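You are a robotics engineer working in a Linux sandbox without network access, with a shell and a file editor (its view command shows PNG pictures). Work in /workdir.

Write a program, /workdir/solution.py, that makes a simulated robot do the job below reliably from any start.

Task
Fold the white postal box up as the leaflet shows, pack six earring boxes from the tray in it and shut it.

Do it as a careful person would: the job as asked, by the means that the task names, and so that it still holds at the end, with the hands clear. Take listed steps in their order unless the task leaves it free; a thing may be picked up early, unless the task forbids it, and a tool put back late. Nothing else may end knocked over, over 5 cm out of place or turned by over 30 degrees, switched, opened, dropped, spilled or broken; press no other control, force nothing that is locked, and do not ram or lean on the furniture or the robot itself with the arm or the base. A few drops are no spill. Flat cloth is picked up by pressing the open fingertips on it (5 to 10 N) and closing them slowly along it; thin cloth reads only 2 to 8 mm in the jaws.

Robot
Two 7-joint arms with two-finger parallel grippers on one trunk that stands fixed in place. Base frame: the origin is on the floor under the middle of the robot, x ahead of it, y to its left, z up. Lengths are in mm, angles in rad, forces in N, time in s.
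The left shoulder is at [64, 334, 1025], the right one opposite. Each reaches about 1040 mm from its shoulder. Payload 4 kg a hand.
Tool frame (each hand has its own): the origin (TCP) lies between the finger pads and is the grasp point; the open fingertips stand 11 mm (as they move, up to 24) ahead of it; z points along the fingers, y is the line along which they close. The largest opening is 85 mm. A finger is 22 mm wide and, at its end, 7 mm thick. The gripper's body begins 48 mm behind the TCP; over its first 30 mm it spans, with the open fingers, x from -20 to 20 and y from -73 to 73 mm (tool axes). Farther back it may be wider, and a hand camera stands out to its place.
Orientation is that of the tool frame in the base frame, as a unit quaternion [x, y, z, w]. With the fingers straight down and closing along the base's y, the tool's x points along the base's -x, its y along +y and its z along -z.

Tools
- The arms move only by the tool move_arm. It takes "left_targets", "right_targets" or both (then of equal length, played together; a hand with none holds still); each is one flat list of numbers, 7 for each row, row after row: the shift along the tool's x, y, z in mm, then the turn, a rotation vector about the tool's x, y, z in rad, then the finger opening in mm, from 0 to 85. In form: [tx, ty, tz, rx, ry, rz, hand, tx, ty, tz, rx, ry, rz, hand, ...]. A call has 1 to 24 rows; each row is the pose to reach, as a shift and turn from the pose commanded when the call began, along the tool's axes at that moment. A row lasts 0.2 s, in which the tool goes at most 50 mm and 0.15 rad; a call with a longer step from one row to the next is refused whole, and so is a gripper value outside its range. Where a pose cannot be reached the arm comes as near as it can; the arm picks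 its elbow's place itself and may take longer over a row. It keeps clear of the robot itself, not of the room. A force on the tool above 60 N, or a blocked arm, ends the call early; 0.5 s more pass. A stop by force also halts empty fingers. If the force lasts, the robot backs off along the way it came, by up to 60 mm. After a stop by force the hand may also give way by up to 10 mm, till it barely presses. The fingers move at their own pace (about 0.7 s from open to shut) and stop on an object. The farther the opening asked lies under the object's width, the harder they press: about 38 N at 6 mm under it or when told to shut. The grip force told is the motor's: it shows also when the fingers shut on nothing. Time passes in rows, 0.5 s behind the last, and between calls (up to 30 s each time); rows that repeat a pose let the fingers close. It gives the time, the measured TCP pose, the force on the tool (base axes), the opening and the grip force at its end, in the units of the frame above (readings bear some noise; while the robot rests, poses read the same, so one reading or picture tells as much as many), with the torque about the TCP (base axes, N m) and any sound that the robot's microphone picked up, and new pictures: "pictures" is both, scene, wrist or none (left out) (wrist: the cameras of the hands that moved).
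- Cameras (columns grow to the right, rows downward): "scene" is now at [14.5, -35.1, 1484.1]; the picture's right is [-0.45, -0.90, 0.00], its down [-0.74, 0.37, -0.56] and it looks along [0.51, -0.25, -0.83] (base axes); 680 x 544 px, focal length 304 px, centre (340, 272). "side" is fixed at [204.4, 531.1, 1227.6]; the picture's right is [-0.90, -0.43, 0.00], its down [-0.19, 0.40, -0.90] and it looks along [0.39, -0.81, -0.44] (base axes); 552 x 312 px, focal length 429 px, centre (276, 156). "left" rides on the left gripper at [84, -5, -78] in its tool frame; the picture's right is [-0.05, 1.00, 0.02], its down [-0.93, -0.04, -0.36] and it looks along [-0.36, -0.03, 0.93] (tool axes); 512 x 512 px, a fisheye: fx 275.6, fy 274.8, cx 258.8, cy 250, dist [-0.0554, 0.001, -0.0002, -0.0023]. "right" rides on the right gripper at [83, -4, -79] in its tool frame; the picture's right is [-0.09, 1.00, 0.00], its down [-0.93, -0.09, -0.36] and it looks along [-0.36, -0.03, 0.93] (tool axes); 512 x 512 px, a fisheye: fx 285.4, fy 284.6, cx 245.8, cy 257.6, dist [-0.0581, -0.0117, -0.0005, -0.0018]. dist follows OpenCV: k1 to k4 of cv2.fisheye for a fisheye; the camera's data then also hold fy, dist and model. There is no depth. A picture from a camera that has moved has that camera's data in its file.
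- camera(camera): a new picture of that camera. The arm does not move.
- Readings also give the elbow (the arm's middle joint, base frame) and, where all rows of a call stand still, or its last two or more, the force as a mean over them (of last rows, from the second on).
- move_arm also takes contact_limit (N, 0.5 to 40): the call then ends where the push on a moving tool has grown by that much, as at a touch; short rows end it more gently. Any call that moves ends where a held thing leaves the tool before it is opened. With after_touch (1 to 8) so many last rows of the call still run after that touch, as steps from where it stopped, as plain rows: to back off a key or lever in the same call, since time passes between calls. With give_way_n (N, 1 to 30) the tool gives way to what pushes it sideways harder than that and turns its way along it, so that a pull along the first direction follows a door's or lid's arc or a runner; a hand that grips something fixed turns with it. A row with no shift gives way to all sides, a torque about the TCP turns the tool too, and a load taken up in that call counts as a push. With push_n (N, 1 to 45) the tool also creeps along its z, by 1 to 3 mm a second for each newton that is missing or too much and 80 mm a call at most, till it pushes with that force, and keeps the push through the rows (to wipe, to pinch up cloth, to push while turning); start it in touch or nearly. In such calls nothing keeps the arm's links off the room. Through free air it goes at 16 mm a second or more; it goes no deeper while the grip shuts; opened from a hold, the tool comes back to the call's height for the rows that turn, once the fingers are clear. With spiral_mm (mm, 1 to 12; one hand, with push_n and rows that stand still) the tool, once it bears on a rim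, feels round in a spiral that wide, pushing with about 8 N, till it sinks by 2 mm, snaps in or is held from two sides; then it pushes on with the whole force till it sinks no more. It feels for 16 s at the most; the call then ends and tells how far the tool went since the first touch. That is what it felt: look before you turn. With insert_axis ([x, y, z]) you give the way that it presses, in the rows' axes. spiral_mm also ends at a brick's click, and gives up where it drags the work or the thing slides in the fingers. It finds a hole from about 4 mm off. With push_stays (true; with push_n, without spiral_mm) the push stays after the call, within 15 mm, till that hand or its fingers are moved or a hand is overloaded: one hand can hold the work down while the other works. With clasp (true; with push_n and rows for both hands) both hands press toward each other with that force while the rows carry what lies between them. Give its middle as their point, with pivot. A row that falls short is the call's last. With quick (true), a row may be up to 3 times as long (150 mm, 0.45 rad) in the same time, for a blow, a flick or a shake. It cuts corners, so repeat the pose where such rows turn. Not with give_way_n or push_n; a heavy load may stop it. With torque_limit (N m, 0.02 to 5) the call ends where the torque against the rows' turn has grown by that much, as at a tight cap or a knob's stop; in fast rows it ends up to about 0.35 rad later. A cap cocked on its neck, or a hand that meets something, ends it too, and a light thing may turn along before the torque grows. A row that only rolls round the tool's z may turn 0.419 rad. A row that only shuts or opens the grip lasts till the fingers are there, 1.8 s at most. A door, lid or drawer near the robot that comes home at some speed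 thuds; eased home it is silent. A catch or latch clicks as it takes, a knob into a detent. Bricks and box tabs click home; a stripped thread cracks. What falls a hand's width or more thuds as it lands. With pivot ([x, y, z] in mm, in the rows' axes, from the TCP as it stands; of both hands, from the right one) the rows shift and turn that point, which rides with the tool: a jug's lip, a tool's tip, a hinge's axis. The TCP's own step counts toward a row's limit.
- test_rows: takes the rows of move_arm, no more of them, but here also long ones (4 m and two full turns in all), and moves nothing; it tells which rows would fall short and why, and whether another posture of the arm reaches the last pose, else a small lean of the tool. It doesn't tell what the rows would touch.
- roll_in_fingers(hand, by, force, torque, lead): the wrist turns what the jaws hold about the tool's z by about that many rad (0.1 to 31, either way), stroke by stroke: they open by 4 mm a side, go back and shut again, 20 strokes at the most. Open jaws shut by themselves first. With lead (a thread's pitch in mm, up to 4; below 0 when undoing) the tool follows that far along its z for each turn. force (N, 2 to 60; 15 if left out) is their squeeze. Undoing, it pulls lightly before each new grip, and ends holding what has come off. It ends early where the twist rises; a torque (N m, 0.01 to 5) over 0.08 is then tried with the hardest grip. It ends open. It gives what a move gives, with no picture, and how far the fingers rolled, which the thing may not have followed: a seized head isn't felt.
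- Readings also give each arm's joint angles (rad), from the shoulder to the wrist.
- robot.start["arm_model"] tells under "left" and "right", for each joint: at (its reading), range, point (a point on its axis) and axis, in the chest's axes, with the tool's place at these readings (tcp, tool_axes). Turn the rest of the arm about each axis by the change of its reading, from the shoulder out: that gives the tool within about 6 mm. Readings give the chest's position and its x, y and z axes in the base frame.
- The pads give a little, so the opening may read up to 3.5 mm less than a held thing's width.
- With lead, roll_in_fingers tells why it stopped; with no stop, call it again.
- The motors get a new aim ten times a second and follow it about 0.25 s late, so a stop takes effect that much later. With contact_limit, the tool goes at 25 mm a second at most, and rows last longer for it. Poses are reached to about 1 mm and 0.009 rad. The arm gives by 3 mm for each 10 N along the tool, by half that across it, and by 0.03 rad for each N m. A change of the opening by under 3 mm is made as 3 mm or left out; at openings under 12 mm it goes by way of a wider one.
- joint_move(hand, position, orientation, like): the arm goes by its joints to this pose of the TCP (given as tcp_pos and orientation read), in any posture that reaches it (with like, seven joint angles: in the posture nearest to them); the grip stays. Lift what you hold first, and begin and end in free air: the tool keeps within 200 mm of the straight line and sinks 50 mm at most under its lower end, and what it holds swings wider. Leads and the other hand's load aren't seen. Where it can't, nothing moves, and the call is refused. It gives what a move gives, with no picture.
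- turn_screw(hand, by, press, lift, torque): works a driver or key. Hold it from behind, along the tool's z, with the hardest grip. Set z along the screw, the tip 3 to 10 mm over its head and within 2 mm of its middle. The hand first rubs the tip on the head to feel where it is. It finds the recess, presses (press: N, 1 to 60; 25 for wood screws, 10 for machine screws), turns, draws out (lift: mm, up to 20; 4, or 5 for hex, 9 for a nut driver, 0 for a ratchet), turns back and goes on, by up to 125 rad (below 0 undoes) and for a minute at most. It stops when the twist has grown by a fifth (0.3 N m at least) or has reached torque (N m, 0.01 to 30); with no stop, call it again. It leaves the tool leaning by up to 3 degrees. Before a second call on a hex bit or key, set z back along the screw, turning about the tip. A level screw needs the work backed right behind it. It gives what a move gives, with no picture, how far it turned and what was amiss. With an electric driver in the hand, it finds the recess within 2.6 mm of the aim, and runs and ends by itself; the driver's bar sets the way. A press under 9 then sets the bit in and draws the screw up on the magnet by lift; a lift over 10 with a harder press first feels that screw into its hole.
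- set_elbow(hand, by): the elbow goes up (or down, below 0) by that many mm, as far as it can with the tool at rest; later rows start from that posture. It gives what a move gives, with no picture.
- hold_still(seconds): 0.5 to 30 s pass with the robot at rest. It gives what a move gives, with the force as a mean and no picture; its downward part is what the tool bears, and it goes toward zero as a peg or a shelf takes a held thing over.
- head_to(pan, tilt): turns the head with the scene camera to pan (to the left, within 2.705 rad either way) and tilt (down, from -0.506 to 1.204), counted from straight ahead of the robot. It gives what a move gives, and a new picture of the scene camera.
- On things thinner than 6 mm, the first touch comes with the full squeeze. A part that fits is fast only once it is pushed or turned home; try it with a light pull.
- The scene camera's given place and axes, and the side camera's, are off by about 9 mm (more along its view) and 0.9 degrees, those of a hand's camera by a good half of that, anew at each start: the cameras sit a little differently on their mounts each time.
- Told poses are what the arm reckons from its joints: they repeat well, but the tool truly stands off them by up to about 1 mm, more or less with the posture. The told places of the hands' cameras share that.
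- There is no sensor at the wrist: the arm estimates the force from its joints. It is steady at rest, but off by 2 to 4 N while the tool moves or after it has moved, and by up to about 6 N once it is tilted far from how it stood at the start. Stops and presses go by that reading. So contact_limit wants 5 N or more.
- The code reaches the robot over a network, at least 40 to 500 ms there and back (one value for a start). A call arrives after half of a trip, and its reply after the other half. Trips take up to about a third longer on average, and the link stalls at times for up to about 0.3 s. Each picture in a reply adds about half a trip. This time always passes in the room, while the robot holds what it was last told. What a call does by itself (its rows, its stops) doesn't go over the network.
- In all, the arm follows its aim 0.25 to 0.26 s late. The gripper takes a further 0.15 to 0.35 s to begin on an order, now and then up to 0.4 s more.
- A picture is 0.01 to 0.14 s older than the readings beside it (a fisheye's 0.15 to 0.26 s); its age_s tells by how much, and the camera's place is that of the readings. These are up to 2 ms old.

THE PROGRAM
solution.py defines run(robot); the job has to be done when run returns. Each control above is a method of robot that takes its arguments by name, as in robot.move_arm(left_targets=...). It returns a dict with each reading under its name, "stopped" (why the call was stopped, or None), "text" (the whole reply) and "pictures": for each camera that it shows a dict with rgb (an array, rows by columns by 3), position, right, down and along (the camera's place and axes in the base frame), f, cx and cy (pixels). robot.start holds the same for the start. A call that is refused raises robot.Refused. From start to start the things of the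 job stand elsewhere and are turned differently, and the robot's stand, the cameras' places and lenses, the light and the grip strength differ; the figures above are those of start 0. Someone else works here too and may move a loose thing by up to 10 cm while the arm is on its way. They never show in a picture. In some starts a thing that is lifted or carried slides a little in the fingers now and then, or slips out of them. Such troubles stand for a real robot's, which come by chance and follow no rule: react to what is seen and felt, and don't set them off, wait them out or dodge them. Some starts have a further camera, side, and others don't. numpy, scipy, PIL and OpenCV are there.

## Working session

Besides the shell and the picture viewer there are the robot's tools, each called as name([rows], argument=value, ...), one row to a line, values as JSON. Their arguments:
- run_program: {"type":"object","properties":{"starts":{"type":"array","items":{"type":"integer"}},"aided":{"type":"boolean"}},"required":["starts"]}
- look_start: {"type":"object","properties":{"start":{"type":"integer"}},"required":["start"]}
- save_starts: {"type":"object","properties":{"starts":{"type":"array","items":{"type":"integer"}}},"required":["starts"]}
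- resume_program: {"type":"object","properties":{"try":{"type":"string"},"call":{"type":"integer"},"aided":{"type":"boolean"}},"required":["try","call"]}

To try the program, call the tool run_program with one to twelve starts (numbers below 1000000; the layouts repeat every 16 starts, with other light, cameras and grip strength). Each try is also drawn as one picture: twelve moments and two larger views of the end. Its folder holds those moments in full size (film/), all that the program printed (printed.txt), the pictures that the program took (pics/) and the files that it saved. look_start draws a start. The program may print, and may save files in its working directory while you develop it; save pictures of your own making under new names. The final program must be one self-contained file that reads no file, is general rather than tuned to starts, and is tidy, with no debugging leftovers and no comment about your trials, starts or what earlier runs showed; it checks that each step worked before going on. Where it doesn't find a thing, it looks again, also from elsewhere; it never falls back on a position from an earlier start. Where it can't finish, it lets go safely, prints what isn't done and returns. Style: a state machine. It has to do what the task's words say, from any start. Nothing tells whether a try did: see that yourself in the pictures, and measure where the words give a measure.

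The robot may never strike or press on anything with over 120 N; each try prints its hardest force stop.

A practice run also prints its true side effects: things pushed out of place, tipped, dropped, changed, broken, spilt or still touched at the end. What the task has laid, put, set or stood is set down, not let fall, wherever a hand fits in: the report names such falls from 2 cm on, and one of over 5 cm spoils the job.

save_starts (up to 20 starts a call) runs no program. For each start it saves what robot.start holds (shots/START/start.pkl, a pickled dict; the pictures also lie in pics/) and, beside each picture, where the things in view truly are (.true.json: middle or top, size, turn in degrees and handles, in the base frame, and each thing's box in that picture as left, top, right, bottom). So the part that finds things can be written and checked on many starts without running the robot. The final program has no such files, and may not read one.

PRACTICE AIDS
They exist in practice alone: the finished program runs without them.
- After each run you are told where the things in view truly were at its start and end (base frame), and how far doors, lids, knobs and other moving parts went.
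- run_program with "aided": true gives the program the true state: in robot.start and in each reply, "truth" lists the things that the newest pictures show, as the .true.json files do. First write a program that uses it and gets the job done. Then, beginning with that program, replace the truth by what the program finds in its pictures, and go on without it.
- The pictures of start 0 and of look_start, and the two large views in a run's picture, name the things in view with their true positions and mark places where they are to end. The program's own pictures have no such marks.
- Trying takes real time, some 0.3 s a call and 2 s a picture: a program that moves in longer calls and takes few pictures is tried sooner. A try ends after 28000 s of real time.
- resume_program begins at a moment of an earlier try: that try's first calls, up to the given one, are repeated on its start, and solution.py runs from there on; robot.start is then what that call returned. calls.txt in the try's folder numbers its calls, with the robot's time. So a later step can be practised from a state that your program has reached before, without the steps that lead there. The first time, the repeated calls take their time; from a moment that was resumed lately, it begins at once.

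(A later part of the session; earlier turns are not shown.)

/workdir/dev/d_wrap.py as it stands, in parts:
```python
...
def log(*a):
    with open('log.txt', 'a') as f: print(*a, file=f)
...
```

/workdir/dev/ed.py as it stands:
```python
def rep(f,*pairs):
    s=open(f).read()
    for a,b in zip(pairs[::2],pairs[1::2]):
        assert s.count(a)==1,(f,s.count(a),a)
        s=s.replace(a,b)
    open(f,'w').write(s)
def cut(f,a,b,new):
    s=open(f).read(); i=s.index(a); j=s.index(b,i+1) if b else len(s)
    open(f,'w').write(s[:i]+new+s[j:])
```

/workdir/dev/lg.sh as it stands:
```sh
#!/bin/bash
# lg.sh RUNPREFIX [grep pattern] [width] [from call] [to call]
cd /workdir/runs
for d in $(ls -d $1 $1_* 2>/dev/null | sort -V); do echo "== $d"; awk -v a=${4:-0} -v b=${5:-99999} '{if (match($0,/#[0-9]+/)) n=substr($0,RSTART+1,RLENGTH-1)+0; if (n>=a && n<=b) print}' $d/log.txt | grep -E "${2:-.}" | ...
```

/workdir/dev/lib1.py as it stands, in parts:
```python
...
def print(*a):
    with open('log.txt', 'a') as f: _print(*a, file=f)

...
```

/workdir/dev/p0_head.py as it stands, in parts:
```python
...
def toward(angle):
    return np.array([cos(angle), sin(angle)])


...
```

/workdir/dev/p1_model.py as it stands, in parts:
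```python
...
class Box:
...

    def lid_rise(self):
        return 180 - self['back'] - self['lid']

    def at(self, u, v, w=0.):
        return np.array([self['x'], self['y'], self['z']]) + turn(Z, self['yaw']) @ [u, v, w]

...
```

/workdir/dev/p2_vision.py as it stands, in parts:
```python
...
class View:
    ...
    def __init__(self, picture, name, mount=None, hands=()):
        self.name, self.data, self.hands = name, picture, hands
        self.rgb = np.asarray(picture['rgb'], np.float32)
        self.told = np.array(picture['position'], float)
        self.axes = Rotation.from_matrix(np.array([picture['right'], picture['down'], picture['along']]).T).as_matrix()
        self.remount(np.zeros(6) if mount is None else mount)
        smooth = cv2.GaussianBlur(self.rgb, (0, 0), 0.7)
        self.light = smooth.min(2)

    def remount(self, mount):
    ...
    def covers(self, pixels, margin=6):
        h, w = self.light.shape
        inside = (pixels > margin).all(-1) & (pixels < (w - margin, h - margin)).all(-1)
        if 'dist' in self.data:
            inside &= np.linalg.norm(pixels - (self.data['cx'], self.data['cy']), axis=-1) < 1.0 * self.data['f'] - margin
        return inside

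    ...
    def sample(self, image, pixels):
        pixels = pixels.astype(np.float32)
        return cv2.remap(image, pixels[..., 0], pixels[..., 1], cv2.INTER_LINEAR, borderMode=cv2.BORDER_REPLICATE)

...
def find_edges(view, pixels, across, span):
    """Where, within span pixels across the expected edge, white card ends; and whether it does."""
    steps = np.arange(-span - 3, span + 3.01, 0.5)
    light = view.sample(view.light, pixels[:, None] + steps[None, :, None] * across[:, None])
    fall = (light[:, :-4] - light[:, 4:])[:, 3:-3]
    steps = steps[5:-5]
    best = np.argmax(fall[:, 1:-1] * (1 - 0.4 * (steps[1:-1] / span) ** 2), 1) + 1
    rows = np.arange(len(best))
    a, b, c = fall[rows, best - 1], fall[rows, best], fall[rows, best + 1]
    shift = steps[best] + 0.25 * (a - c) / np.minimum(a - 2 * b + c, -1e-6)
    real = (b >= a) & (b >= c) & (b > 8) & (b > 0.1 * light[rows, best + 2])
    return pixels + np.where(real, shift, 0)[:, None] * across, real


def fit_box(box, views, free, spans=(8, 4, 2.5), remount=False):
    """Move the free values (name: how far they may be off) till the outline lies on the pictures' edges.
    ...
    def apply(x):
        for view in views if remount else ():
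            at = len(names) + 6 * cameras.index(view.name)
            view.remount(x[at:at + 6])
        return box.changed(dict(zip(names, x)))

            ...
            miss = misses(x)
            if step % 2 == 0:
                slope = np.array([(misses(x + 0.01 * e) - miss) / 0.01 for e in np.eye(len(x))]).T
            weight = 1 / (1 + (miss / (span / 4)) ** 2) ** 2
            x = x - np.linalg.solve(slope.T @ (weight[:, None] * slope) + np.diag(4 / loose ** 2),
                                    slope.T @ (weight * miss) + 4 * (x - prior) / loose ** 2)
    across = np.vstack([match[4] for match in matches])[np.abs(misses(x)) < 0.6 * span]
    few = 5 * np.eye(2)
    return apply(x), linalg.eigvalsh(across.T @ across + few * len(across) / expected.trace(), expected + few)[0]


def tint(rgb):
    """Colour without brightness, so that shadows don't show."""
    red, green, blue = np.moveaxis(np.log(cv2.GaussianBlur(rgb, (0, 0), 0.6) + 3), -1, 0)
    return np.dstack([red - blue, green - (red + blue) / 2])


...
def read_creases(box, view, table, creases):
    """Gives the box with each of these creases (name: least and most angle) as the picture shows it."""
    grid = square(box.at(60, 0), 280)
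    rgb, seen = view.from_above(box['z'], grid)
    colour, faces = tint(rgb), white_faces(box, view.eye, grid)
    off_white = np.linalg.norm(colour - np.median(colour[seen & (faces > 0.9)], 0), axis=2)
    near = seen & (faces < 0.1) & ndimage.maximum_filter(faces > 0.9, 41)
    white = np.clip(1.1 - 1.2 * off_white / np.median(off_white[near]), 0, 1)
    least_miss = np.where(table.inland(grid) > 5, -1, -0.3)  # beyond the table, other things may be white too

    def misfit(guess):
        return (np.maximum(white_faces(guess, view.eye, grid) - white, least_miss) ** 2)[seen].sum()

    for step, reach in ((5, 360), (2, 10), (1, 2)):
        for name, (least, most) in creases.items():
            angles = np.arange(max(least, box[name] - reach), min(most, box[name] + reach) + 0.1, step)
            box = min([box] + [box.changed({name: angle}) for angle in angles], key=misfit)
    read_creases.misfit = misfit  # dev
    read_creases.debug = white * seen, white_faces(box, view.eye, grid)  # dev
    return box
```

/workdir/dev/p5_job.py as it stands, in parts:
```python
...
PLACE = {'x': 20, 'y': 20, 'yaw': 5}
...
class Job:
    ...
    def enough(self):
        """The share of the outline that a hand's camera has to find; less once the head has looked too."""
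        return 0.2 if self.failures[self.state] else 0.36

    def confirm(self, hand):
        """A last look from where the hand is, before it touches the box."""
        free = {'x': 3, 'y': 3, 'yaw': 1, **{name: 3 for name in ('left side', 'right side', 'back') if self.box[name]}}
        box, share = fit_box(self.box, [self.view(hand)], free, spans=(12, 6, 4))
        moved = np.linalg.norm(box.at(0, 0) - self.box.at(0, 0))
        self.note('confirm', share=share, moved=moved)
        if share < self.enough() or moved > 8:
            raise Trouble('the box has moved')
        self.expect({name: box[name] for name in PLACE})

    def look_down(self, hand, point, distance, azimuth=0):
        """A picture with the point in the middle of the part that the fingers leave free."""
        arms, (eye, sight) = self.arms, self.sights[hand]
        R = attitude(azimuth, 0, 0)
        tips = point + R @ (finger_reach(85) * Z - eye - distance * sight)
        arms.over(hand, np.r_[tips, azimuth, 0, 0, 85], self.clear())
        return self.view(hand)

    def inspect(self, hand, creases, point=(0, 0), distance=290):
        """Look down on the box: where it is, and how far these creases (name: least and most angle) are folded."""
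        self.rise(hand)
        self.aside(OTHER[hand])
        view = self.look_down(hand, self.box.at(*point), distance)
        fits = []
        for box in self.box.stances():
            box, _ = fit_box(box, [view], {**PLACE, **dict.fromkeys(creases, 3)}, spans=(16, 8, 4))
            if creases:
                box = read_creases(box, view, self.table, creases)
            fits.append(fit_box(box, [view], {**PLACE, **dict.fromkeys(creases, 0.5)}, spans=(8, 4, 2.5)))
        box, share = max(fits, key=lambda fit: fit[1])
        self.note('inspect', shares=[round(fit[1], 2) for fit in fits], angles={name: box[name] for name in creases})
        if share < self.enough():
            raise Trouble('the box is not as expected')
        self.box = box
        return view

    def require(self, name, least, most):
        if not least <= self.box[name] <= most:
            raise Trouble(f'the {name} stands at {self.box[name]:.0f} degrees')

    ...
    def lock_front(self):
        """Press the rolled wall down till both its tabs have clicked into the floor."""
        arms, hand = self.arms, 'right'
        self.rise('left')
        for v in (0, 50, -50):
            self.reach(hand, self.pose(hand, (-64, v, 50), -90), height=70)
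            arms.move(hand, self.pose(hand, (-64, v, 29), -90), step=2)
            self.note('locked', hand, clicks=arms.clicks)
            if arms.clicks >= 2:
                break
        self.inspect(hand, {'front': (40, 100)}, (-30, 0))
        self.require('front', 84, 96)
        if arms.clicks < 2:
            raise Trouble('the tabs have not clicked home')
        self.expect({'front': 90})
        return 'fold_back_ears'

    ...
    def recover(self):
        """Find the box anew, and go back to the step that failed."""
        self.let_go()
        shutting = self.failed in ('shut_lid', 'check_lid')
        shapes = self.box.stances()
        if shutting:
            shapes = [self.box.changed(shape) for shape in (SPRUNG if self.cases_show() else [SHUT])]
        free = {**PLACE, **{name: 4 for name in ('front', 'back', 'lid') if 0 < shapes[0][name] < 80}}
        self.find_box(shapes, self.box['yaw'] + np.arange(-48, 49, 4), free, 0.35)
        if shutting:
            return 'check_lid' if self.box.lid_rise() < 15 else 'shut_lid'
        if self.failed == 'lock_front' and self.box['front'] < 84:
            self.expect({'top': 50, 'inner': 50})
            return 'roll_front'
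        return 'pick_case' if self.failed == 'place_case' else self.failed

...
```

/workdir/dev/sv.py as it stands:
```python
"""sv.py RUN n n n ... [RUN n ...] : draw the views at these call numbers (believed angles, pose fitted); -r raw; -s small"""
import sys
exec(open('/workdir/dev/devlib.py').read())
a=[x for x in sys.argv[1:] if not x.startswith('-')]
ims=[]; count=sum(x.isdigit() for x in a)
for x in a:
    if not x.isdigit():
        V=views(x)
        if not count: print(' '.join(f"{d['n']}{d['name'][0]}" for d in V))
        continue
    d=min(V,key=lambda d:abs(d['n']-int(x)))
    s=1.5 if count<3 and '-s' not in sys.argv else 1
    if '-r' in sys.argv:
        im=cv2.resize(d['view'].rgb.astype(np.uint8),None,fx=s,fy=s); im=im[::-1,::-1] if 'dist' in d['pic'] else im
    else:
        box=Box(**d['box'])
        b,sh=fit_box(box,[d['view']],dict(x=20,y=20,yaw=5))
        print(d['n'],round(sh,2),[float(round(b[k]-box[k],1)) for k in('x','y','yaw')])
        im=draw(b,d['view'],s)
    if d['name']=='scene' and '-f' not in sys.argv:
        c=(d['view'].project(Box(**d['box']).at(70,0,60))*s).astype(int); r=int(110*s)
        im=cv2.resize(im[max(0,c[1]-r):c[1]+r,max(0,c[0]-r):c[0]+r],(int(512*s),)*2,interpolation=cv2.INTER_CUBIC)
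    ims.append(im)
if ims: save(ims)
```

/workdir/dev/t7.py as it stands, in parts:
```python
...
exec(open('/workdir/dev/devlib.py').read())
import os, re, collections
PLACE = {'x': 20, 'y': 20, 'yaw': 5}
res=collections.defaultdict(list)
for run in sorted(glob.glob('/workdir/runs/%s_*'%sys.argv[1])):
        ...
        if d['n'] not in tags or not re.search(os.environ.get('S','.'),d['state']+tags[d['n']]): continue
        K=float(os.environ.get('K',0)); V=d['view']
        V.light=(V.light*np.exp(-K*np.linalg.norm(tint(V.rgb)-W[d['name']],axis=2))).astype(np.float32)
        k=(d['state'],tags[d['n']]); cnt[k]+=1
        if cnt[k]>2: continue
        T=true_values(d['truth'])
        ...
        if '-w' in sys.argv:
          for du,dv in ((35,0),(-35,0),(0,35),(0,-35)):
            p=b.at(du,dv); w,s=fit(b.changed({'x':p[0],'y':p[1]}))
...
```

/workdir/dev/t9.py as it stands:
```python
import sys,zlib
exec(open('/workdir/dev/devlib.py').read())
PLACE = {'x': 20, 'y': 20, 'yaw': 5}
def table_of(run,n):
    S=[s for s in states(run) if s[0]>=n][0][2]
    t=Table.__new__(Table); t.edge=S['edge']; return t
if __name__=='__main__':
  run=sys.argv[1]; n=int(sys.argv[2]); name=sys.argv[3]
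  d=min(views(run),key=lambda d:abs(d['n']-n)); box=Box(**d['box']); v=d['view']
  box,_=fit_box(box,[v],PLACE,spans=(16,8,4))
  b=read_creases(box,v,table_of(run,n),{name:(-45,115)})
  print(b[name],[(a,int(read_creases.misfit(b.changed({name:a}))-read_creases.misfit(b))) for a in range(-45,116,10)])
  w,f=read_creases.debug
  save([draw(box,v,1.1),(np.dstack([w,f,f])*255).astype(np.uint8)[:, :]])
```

View /tmp/m.png

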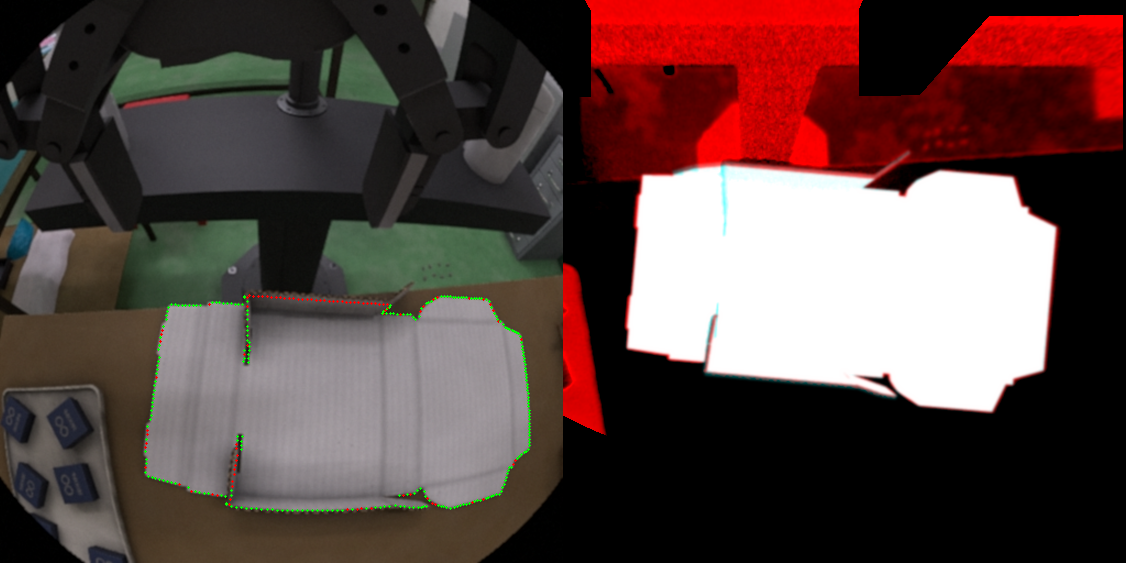

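```bash
cd /workdir/dev; cat > /tmp/e.py <<'EOF'
import sys; sys.path.insert(0,'/workdir/dev')
from ed import *
rep('/workdir/dev/p2_vision.py',"""    off_white = np.linalg.norm(colour - np.median(colour[seen & (faces > 0.9)], 0), axis=2)
""","""    card = seen & (faces > 0.9)
    off_white = np.linalg.norm(colour - np.median(colour[card], 0), axis=2)
    bright = rgb[..., 2] > 0.65 * np.median(rgb[card, 2])
""","-1, -0.3)  #","-1, -0.3 * bright)  #",
"return apply(x), linalg.eigvalsh(across.T @ across + few * len(across) / expected.trace(), expected + few)[0]",
"return apply(x), float(linalg.eigvalsh(across.T @ across + few * len(across) / expected.trace(), expected + few)[0])")
rep('/workdir/dev/p5_job.py',"""        view = self.look_down(hand, self.box.at(*point), distance)
""","""        failures = self.failures[self.state]
        view = self.look_down(hand, self.box.at(*(point + 35 * bool(failures) * toward(110 * failures))), distance)
""")
EOF
python3 /tmp/e.py; python3 t9.py 051_start12 145 'left front ear'; cat > ta.py <<'EOF'
"""read angles against truth, from the logs"""
import sys,re,glob,collections,numpy as np
R=collections.defaultdict(list); S=collections.defaultdict(list)
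for d in sorted(x for p in sys.argv[1].split(',') for x in glob.glob(f'/workdir/runs/{p}_*')):
    T={}
    for l in open(d+'/log.txt'):
        l=re.sub(r'np.float64\((.*?)\)',r'\1',l)
        if '||' in l: T.update({a:float(b) for a,b in re.findall(r'(\w+)=(-?[\d.]+)',l.split('||')[1])})
        m=re.search(r'STATE name=(\w+)',l)
        if m: st=m[1]
        m=re.search(r'confirm share=([\d.]+)',l)
        if m: S[st,'c'].append(float(m[1]))
        m=re.search(r'inspect shares=(\[.*?\]) angles=\{(.*?)\}',l)
        if m:
            S[st,'i'].append(max(eval(m[1])))
            for a,b in re.findall(r'(\w+)=(-?[\d.]+)',m[2]): R[st,a].append((float(b),T.get(a,np.nan)))
for k,v in R.items():
    v=np.array(v); e=v[:,0]-v[:,1]
    if k[1] not in('lfe','lbe','rfe','rbe') or 'ears' in k[0]: print(*k,f'read {v[:,0].min():.0f}..{v[:,0].max():.0f}', f'true {np.nanmin(v[:,1]):.0f}..{np.nanmax(v[:,1]):.0f}' if np.isfinite(e).any() else '',end='; ')
print(); print('; '.join(f'{k[0]} {k[1]} '+','.join(f'{x:.2f}'[1:] for x in sorted(v)[:3]) for k,v in S.items()))
EOF
python3 ta.py 051;  ./lg.sh 051_start11 'gripped|carried|TROUBLE|note|count|confirm|down' 150 370 500 | sed -E 's/ f=\[[^]]*\]//; s/ ERR.*//' ; ./lg.sh 051_start13 ' case |ground|gripped|TROUBLE' 150 | grep -B3 -A1 'not between'
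```

```text
96.0 [(-45, 26), (-35, 34), (-25, 46), (-15, 60), (-5, 62), (5, 38), (15, 22), (25, 35), (35, 48), (45, 54), (55, 59), (65, 61), (75, 63), (85, 57), (95, 2), (105, 52), (115, 59)]
fold_first_side ls read 92..95 true 93..94; fold_second_side rs read 86..90 true 87..89; fold_front_ears ls read 89..94 true 89..90; fold_front_ears rs read 86..89 true 87..90; fold_front_ears lfe read 13..98 true 94..98; fold_front_ears rfe read 91..96 true 92..95; raise_front front read 39..42 true 39..40; raise_front inner read -2..0 true 1..2; raise_front ls read 90..93 true 90..90; raise_front rs read 87..90 true 87..90; lock_front front read 84..90 true 89..90; fold_back_ears ls read 92..97 true 91..92; fold_back_ears rs read 87..91 true 88..92; fold_back_ears lbe read 101..105 true 100..103; fold_back_ears rbe read 97..103 true 96..102; raise_back back read 41..43 true 42..45; raise_back lid read 6..7 true 4..5; fold_far_wing back read 37..39 true 39..41; fold_far_wing rw read 96..100 true 94..97; fold_near_wing back read 38..39 true 39..41; fold_near_wing lw read 98..103 true 96..98; fold_tuck back read 37..40 true 39..41; fold_tuck tuck read 50..59 true 53..54; shut_lid back read 38..41 true 39..41; shut_lid lid read 3..6 true 4..4; check_lid lid read 91..100 true 92..94; fold_first_side rs read 86..93 true 88..94; fold_second_side ls read 93..96 true 93..94; 
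fold_first_side c .84,.85,.87; fold_first_side i .73,.74,.76; fold_second_side c .73,.77,.79; fold_second_side i .58,.58,.61; fold_front_ears c .70,.73,.73; fold_front_ears i .62,.63,.63; raise_front c .73,.73,.78; raise_front i .63,.67,.67; roll_front c .72,.77,.81; lock_front i .54,.59,.65; fold_back_ears c .58,.59,.68; fold_back_ears i .61,.63,.64; raise_back c .64,.78,.79; raise_back i .60,.61,.65; fold_far_wing c .75,.82,.82; fold_far_wing i .44,.55,.62; fold_near_wing c .74,.76,.76; fold_near_wing i .50,.51,.54; fold_tuck c .46,.48,.55; fold_tuck i .41,.51,.51; pick_case i .38,.39,.39; place_case c .11,.11,.20; shut_lid i .42,.48,.49; shut_lid c .43,.52,.61; check_lid i .36,.36,.42
== 051_start11
#378 gripped force=6.6 | r [-283.9 -1.2 5.6] e=[0.1 1.4 0 ] g=39.3
#380 carried force=6.2 | r [29.6 50.6 46.5] e=[-0.6 0.6 -0.1] g=39.3
#382 confirm share=0.76 moved=1.49
#389 down | r [29 50 2.9] e=[0 -0.3 2.8] g=38.8
#396 count inside=[[28, 53, 1]]
#410 gripped force=8.2 | r [-297.9 -139.8 5.4] e=[0.2 0.4 -0.3] g=38.8
#412 carried force=7.7 | r [29 -49.2 45.3] e=[-0.8 -0 -1.4] g=38.8
#414 confirm share=0.66 moved=1.36
#419 down | r [29 -49.2 3.8] e=[0.1 -0.1 2.9] g=38.8
#426 count inside=[[29, -48, 1], [28, 54, 0]]
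#440 gripped force=7.6 | r [-293.5 -67.9 6.1] e=[-0.2 0.8 0.3] g=39.3
 #442 note: ['stopped in row 8 (right hand): the held thing left the tool; the commanded pose is now the measured one']
#443 carried force=0.10 | r [-17.2 49.7 46.6] e=[0.3 -1.2 -0.2] g=35.2
#443 TROUBLE text=the earring box has slipped out
#451 count inside=[[29, -48, 1], [28, 53, -0]]
#465 gripped force=7 | r [-222 -131.5 11.5] e=[0.4 -0.6 -0.2] g=39.3
#467 carried force=7.1 | r [-17.8 50.6 50.4] e=[-0.6 -1.8 -2.3] g=39.3
#469 confirm share=0.68 moved=1.32
#474 down | r [-15.7 50.2 10.1] e=[0.2 0.3 3 ] g=39.3
#481 count inside=[[29, -48, 2], [-16, 53, -0], [27, 53, -0]]
#494 gripped force=8 | r [-215.5 -72.8 5.8] e=[0.2 -0.2 0.1] g=39.3
#496 carried force=8 | r [-16.2 -50.4 45 ] e=[0.4 -0.2 -1.7] g=39.3
#498 confirm share=0.11 moved=0.24
#498 TROUBLE text=the box has moved
 at [('place_case', 1431), ('confirm', 875)]
#521 case grip=[679.7 -315.4 -22.9] case=[679.1 -314.6 68.9] misfit=0.11 ERR -0.3,0.6,-0.2
#524 ground | r [-244.7 -230.7 10.9] e=[0.2 0.4 2.7] f=[0.8 -0.4 2.5] g=50.5
#526 gripped force=0.10 | r [-245.6 -229.7 12 ] e=[-0.8 -0.4 -0.5] f=[0.3 -0.3 -2.4] g=36.1
#526 TROUBLE text=the earring box is not between the fingers ERR -0.3,0.6,-0.2
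#541 case grip=[619.9 -342.7 -21.1] case=[620.8 -342.4 67.8] misfit=0.10 ERR -0.7,0.7,0.2
```

```bash
cd /workdir/dev; grep -E 'inspect shares=\[np.float64\(0.3[0-9]?\)(, np.float64\(0.[01]|\])' ../runs/051_*/log.txt | cut -c9-40 | tr '\n' ' '; grep -B1 'not as expected' ../runs/051_*/log.txt | grep inspect | cut -c9-110; python3 sv.py 051_start11 498 051_start2 400 590 
```

```text
051_start11/log.txt:#360 t=820 i 051_start11/log.txt:#396 t=869 i 051_start13/log.txt:#599 t=1115  051_start15/log.txt:#465 t=1055  051_start15/log.txt:#550 t=1186  051_start2/log.txt:#578 t=1216 i 051_start13/log.txt-#599 t=1115 inspect shares=[np.float64(0.36)] angles={lid=94.9} ERR -0.4,1.2,-0.6
051_start2/log.txt-#578 t=1216 inspect shares=[np.float64(0.36)] angles={lid=95.0} ERR -0.9,0.2,-0.0 |
498 0.11 [0.1, -0.0, -0.2]
400 0.0 [0.0, 0.0, 0.0]
590 0.63 [0.0, 0.9, 0.1]
```

View /tmp/m.png

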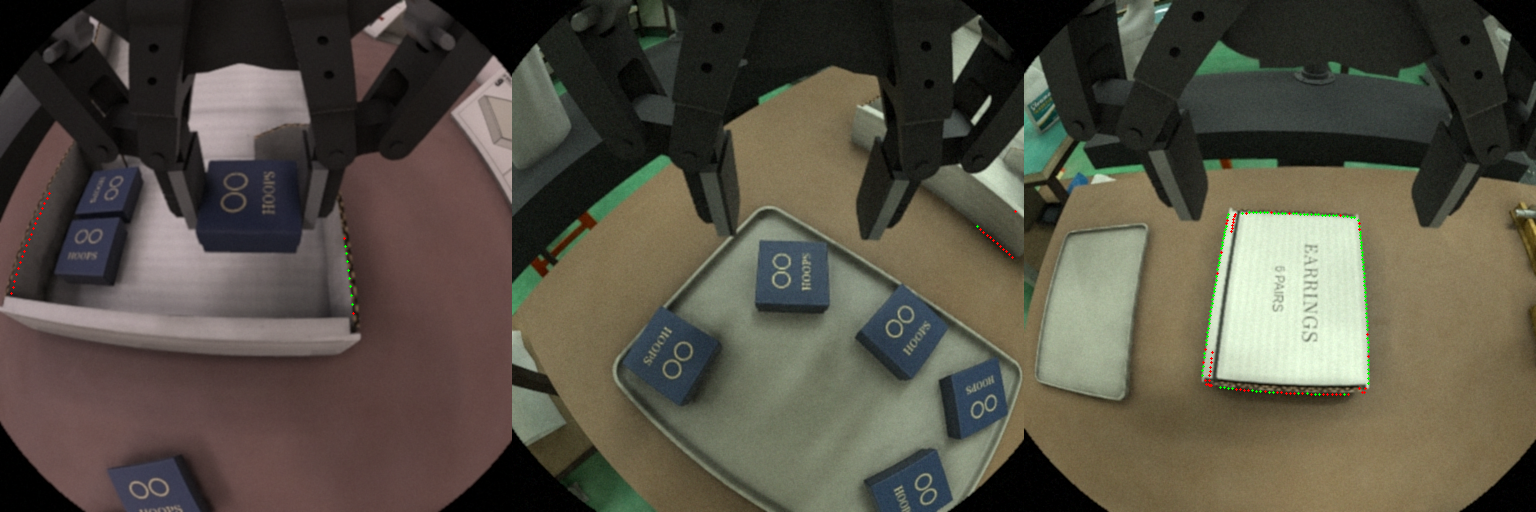

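```bash
cd /workdir/dev; cp p2_vision.py /tmp/p2_old.py; python3 - <<'EOF'
from ed import *
rep('t7.py',"""        K=float(os.environ.get('K',0)); V=d['view']
        V.light=(V.light*np.exp(-K*np.linalg.norm(tint(V.rgb)-W[d['name']],axis=2))).astype(np.float32)
""","","import os, re, collections\n","import os, re, collections\nKK=float(os.environ.get('K',0)); TH=float(os.environ.get('T',0.1))\n",
"if cnt[k]>2: continue","if cnt[k] not in (1,4): continue","((35,0),(-35,0),(0,35),(0,-35))","((35,0),(0,35)) if d['n']%2 else ((-35,0),(0,-35))")
rep('p2_vision.py',"""        smooth = cv2.GaussianBlur(self.rgb, (0, 0), 0.7)
        self.light = smooth.min(2)
""","""        self.smooth = cv2.GaussianBlur(self.rgb, (0, 0), 0.7)
""","h, w = self.light.shape","h, w, _ = self.rgb.shape",
"""    light = view.sample(view.light, pixels[:, None] + steps[None, :, None] * across[:, None])
    fall = (light[:, :-4] - light[:, 4:])[:, 3:-3]
    steps = steps[5:-5]
""","""    lines, along = pixels[:, None] + steps[None, :, None] * across[:, None], across[:, None, ::-1] * (1, -1)
    rgb = np.mean([view.sample(view.smooth, lines + k * along) for k in (-2, 0, 2)], 0)
    light, warm = rgb.min(2), np.log((rgb[..., 0] + 10) / (rgb[..., 2] + 10))
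    dims = (light[:, :-4] - light[:, 4:]) / np.maximum(light.max(1, keepdims=True), 80)
    fall = (np.maximum(dims, 0) + KK * (warm[:, 4:] - warm[:, :-4]))[:, 3:-3]
    steps = steps[5:-5]
""","(b > 8) & (b > 0.1 * light[rows, best + 2])","(b > TH)")
EOF
export S='pick|place|tuck|check|near_wingins|shut|lock|first'; (K=0.5 python3 t7.py 051 -w > /tmp/a &  K=1 python3 t7.py 051 -w >/tmp/b; wait); cat /tmp/a /tmp/b
```

```text
fold_first_side  confirm  n= 9 share 0.79 0.87 wrong 0.17 u +0.2±0.6 v +0.1±0.4
fold_first_side  inspect  n= 9 share 0.69 0.79 wrong 0.17 u +0.7±0.6 v +0.1±0.7
lock_front       inspect  n= 8 share 0.57 0.75 wrong 0.16 u +0.1±0.7 v +0.3±0.4
fold_near_wing   inspect  n= 8 share 0.63 0.69 wrong 0.30 u -0.4±0.7 v +0.1±0.6
fold_tuck        confirm  n= 8 share 0.59 0.68 wrong 0.21 u -0.1±1.0 v +0.4±0.8
fold_tuck        inspect  n= 8 share 0.65 0.72 wrong 0.33 u +0.0±0.6 v -0.2±0.4
pick_case        inspect  n=16 share 0.41 0.57 wrong 0.23 u +0.1±0.8 v +0.1±0.5
place_case       confirm  n=16 share 0.47 0.76 wrong 0.60 u -0.3±0.9 v +0.7±0.6
shut_lid         inspect  n= 8 share 0.53 0.66 wrong 0.25 u -0.0±0.8 v -0.1±0.5
shut_lid         confirm  n= 8 share 0.41 0.64 wrong 0.58 u +0.3±0.9 v +0.2±0.9
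check_lid        inspect  n= 8 share 0.33 0.54 wrong 0.18 u +0.2±0.7 v +2.4±1.5
fold_first_side  confirm  n= 9 share 0.74 0.87 wrong 0.17 u +0.3±0.6 v +0.1±0.4
fold_first_side  inspect  n= 9 share 0.61 0.73 wrong 0.19 u +0.8±0.6 v +0.1±0.8
lock_front       inspect  n= 8 share 0.60 0.73 wrong 0.17 u -0.1±0.7 v +0.3±0.4
fold_near_wing   inspect  n= 8 share 0.58 0.71 wrong 0.30 u -0.4±0.7 v -0.0±0.6
fold_tuck        confirm  n= 8 share 0.64 0.71 wrong 0.23 u -0.2±0.9 v +0.4±0.8
fold_tuck        inspect  n= 8 share 0.63 0.72 wrong 0.30 u -0.0±0.6 v -0.2±0.4
pick_case        inspect  n=16 share 0.47 0.61 wrong 0.21 u -0.1±0.8 v +0.1±0.5
place_case       confirm  n=16 share 0.52 0.80 wrong 0.56 u -0.4±0.9 v +0.7±0.6
shut_lid         inspect  n= 8 share 0.59 0.68 wrong 0.24 u -0.1±0.8 v -0.1±0.5
shut_lid         confirm  n= 8 share 0.66 0.76 wrong 0.57 u +0.2±0.9 v +0.3±0.9
check_lid        inspect  n= 8 share 0.33 0.57 wrong 0.18 u +0.2±0.7 v +2.3±1.5
```

```bash
cd /workdir/dev; python3 - <<'EOF'
from ed import *
rep('p2_vision.py',"KK * (warm","0.8 * (warm","(b > TH)","(b > 0.1)",
"white card ends; and whether it does.","white card gives way to something darker or browner; and whether it does.")
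rep('p5_job.py',"else 0.36","else 0.32",
"""        free = {'x': 3, 'y': 3, 'yaw': 1, **{name: 3 for name in ('left side', 'right side', 'back') if self.box[name]}}
        box, share = fit_box(self.box, [self.view(hand)], free, spans=(12, 6, 4))
""","""        box, share = fit_box(self.box, [self.view(hand)], {'x': 3, 'y': 3, 'yaw': 1, **self.box.walls(3)}, spans=(12, 6, 4))
""",
"{**PLACE, **dict.fromkeys(creases, 3)}","{**PLACE, **box.walls(1.5), **dict.fromkeys(creases, 3)}",
"self.require('front', 84, 96)","self.require('front', 78, 100)","self.box['front'] < 84","self.box['front'] < 78")
rep('p1_model.py',"    def lid_rise(self):","""    def walls(self, play):
        return {name: play for name in ('left side', 'right side', 'back') if self[name]}

    def lid_rise(self):""")
EOF
./build.py --maxt 8
```

```text
(no output)
```

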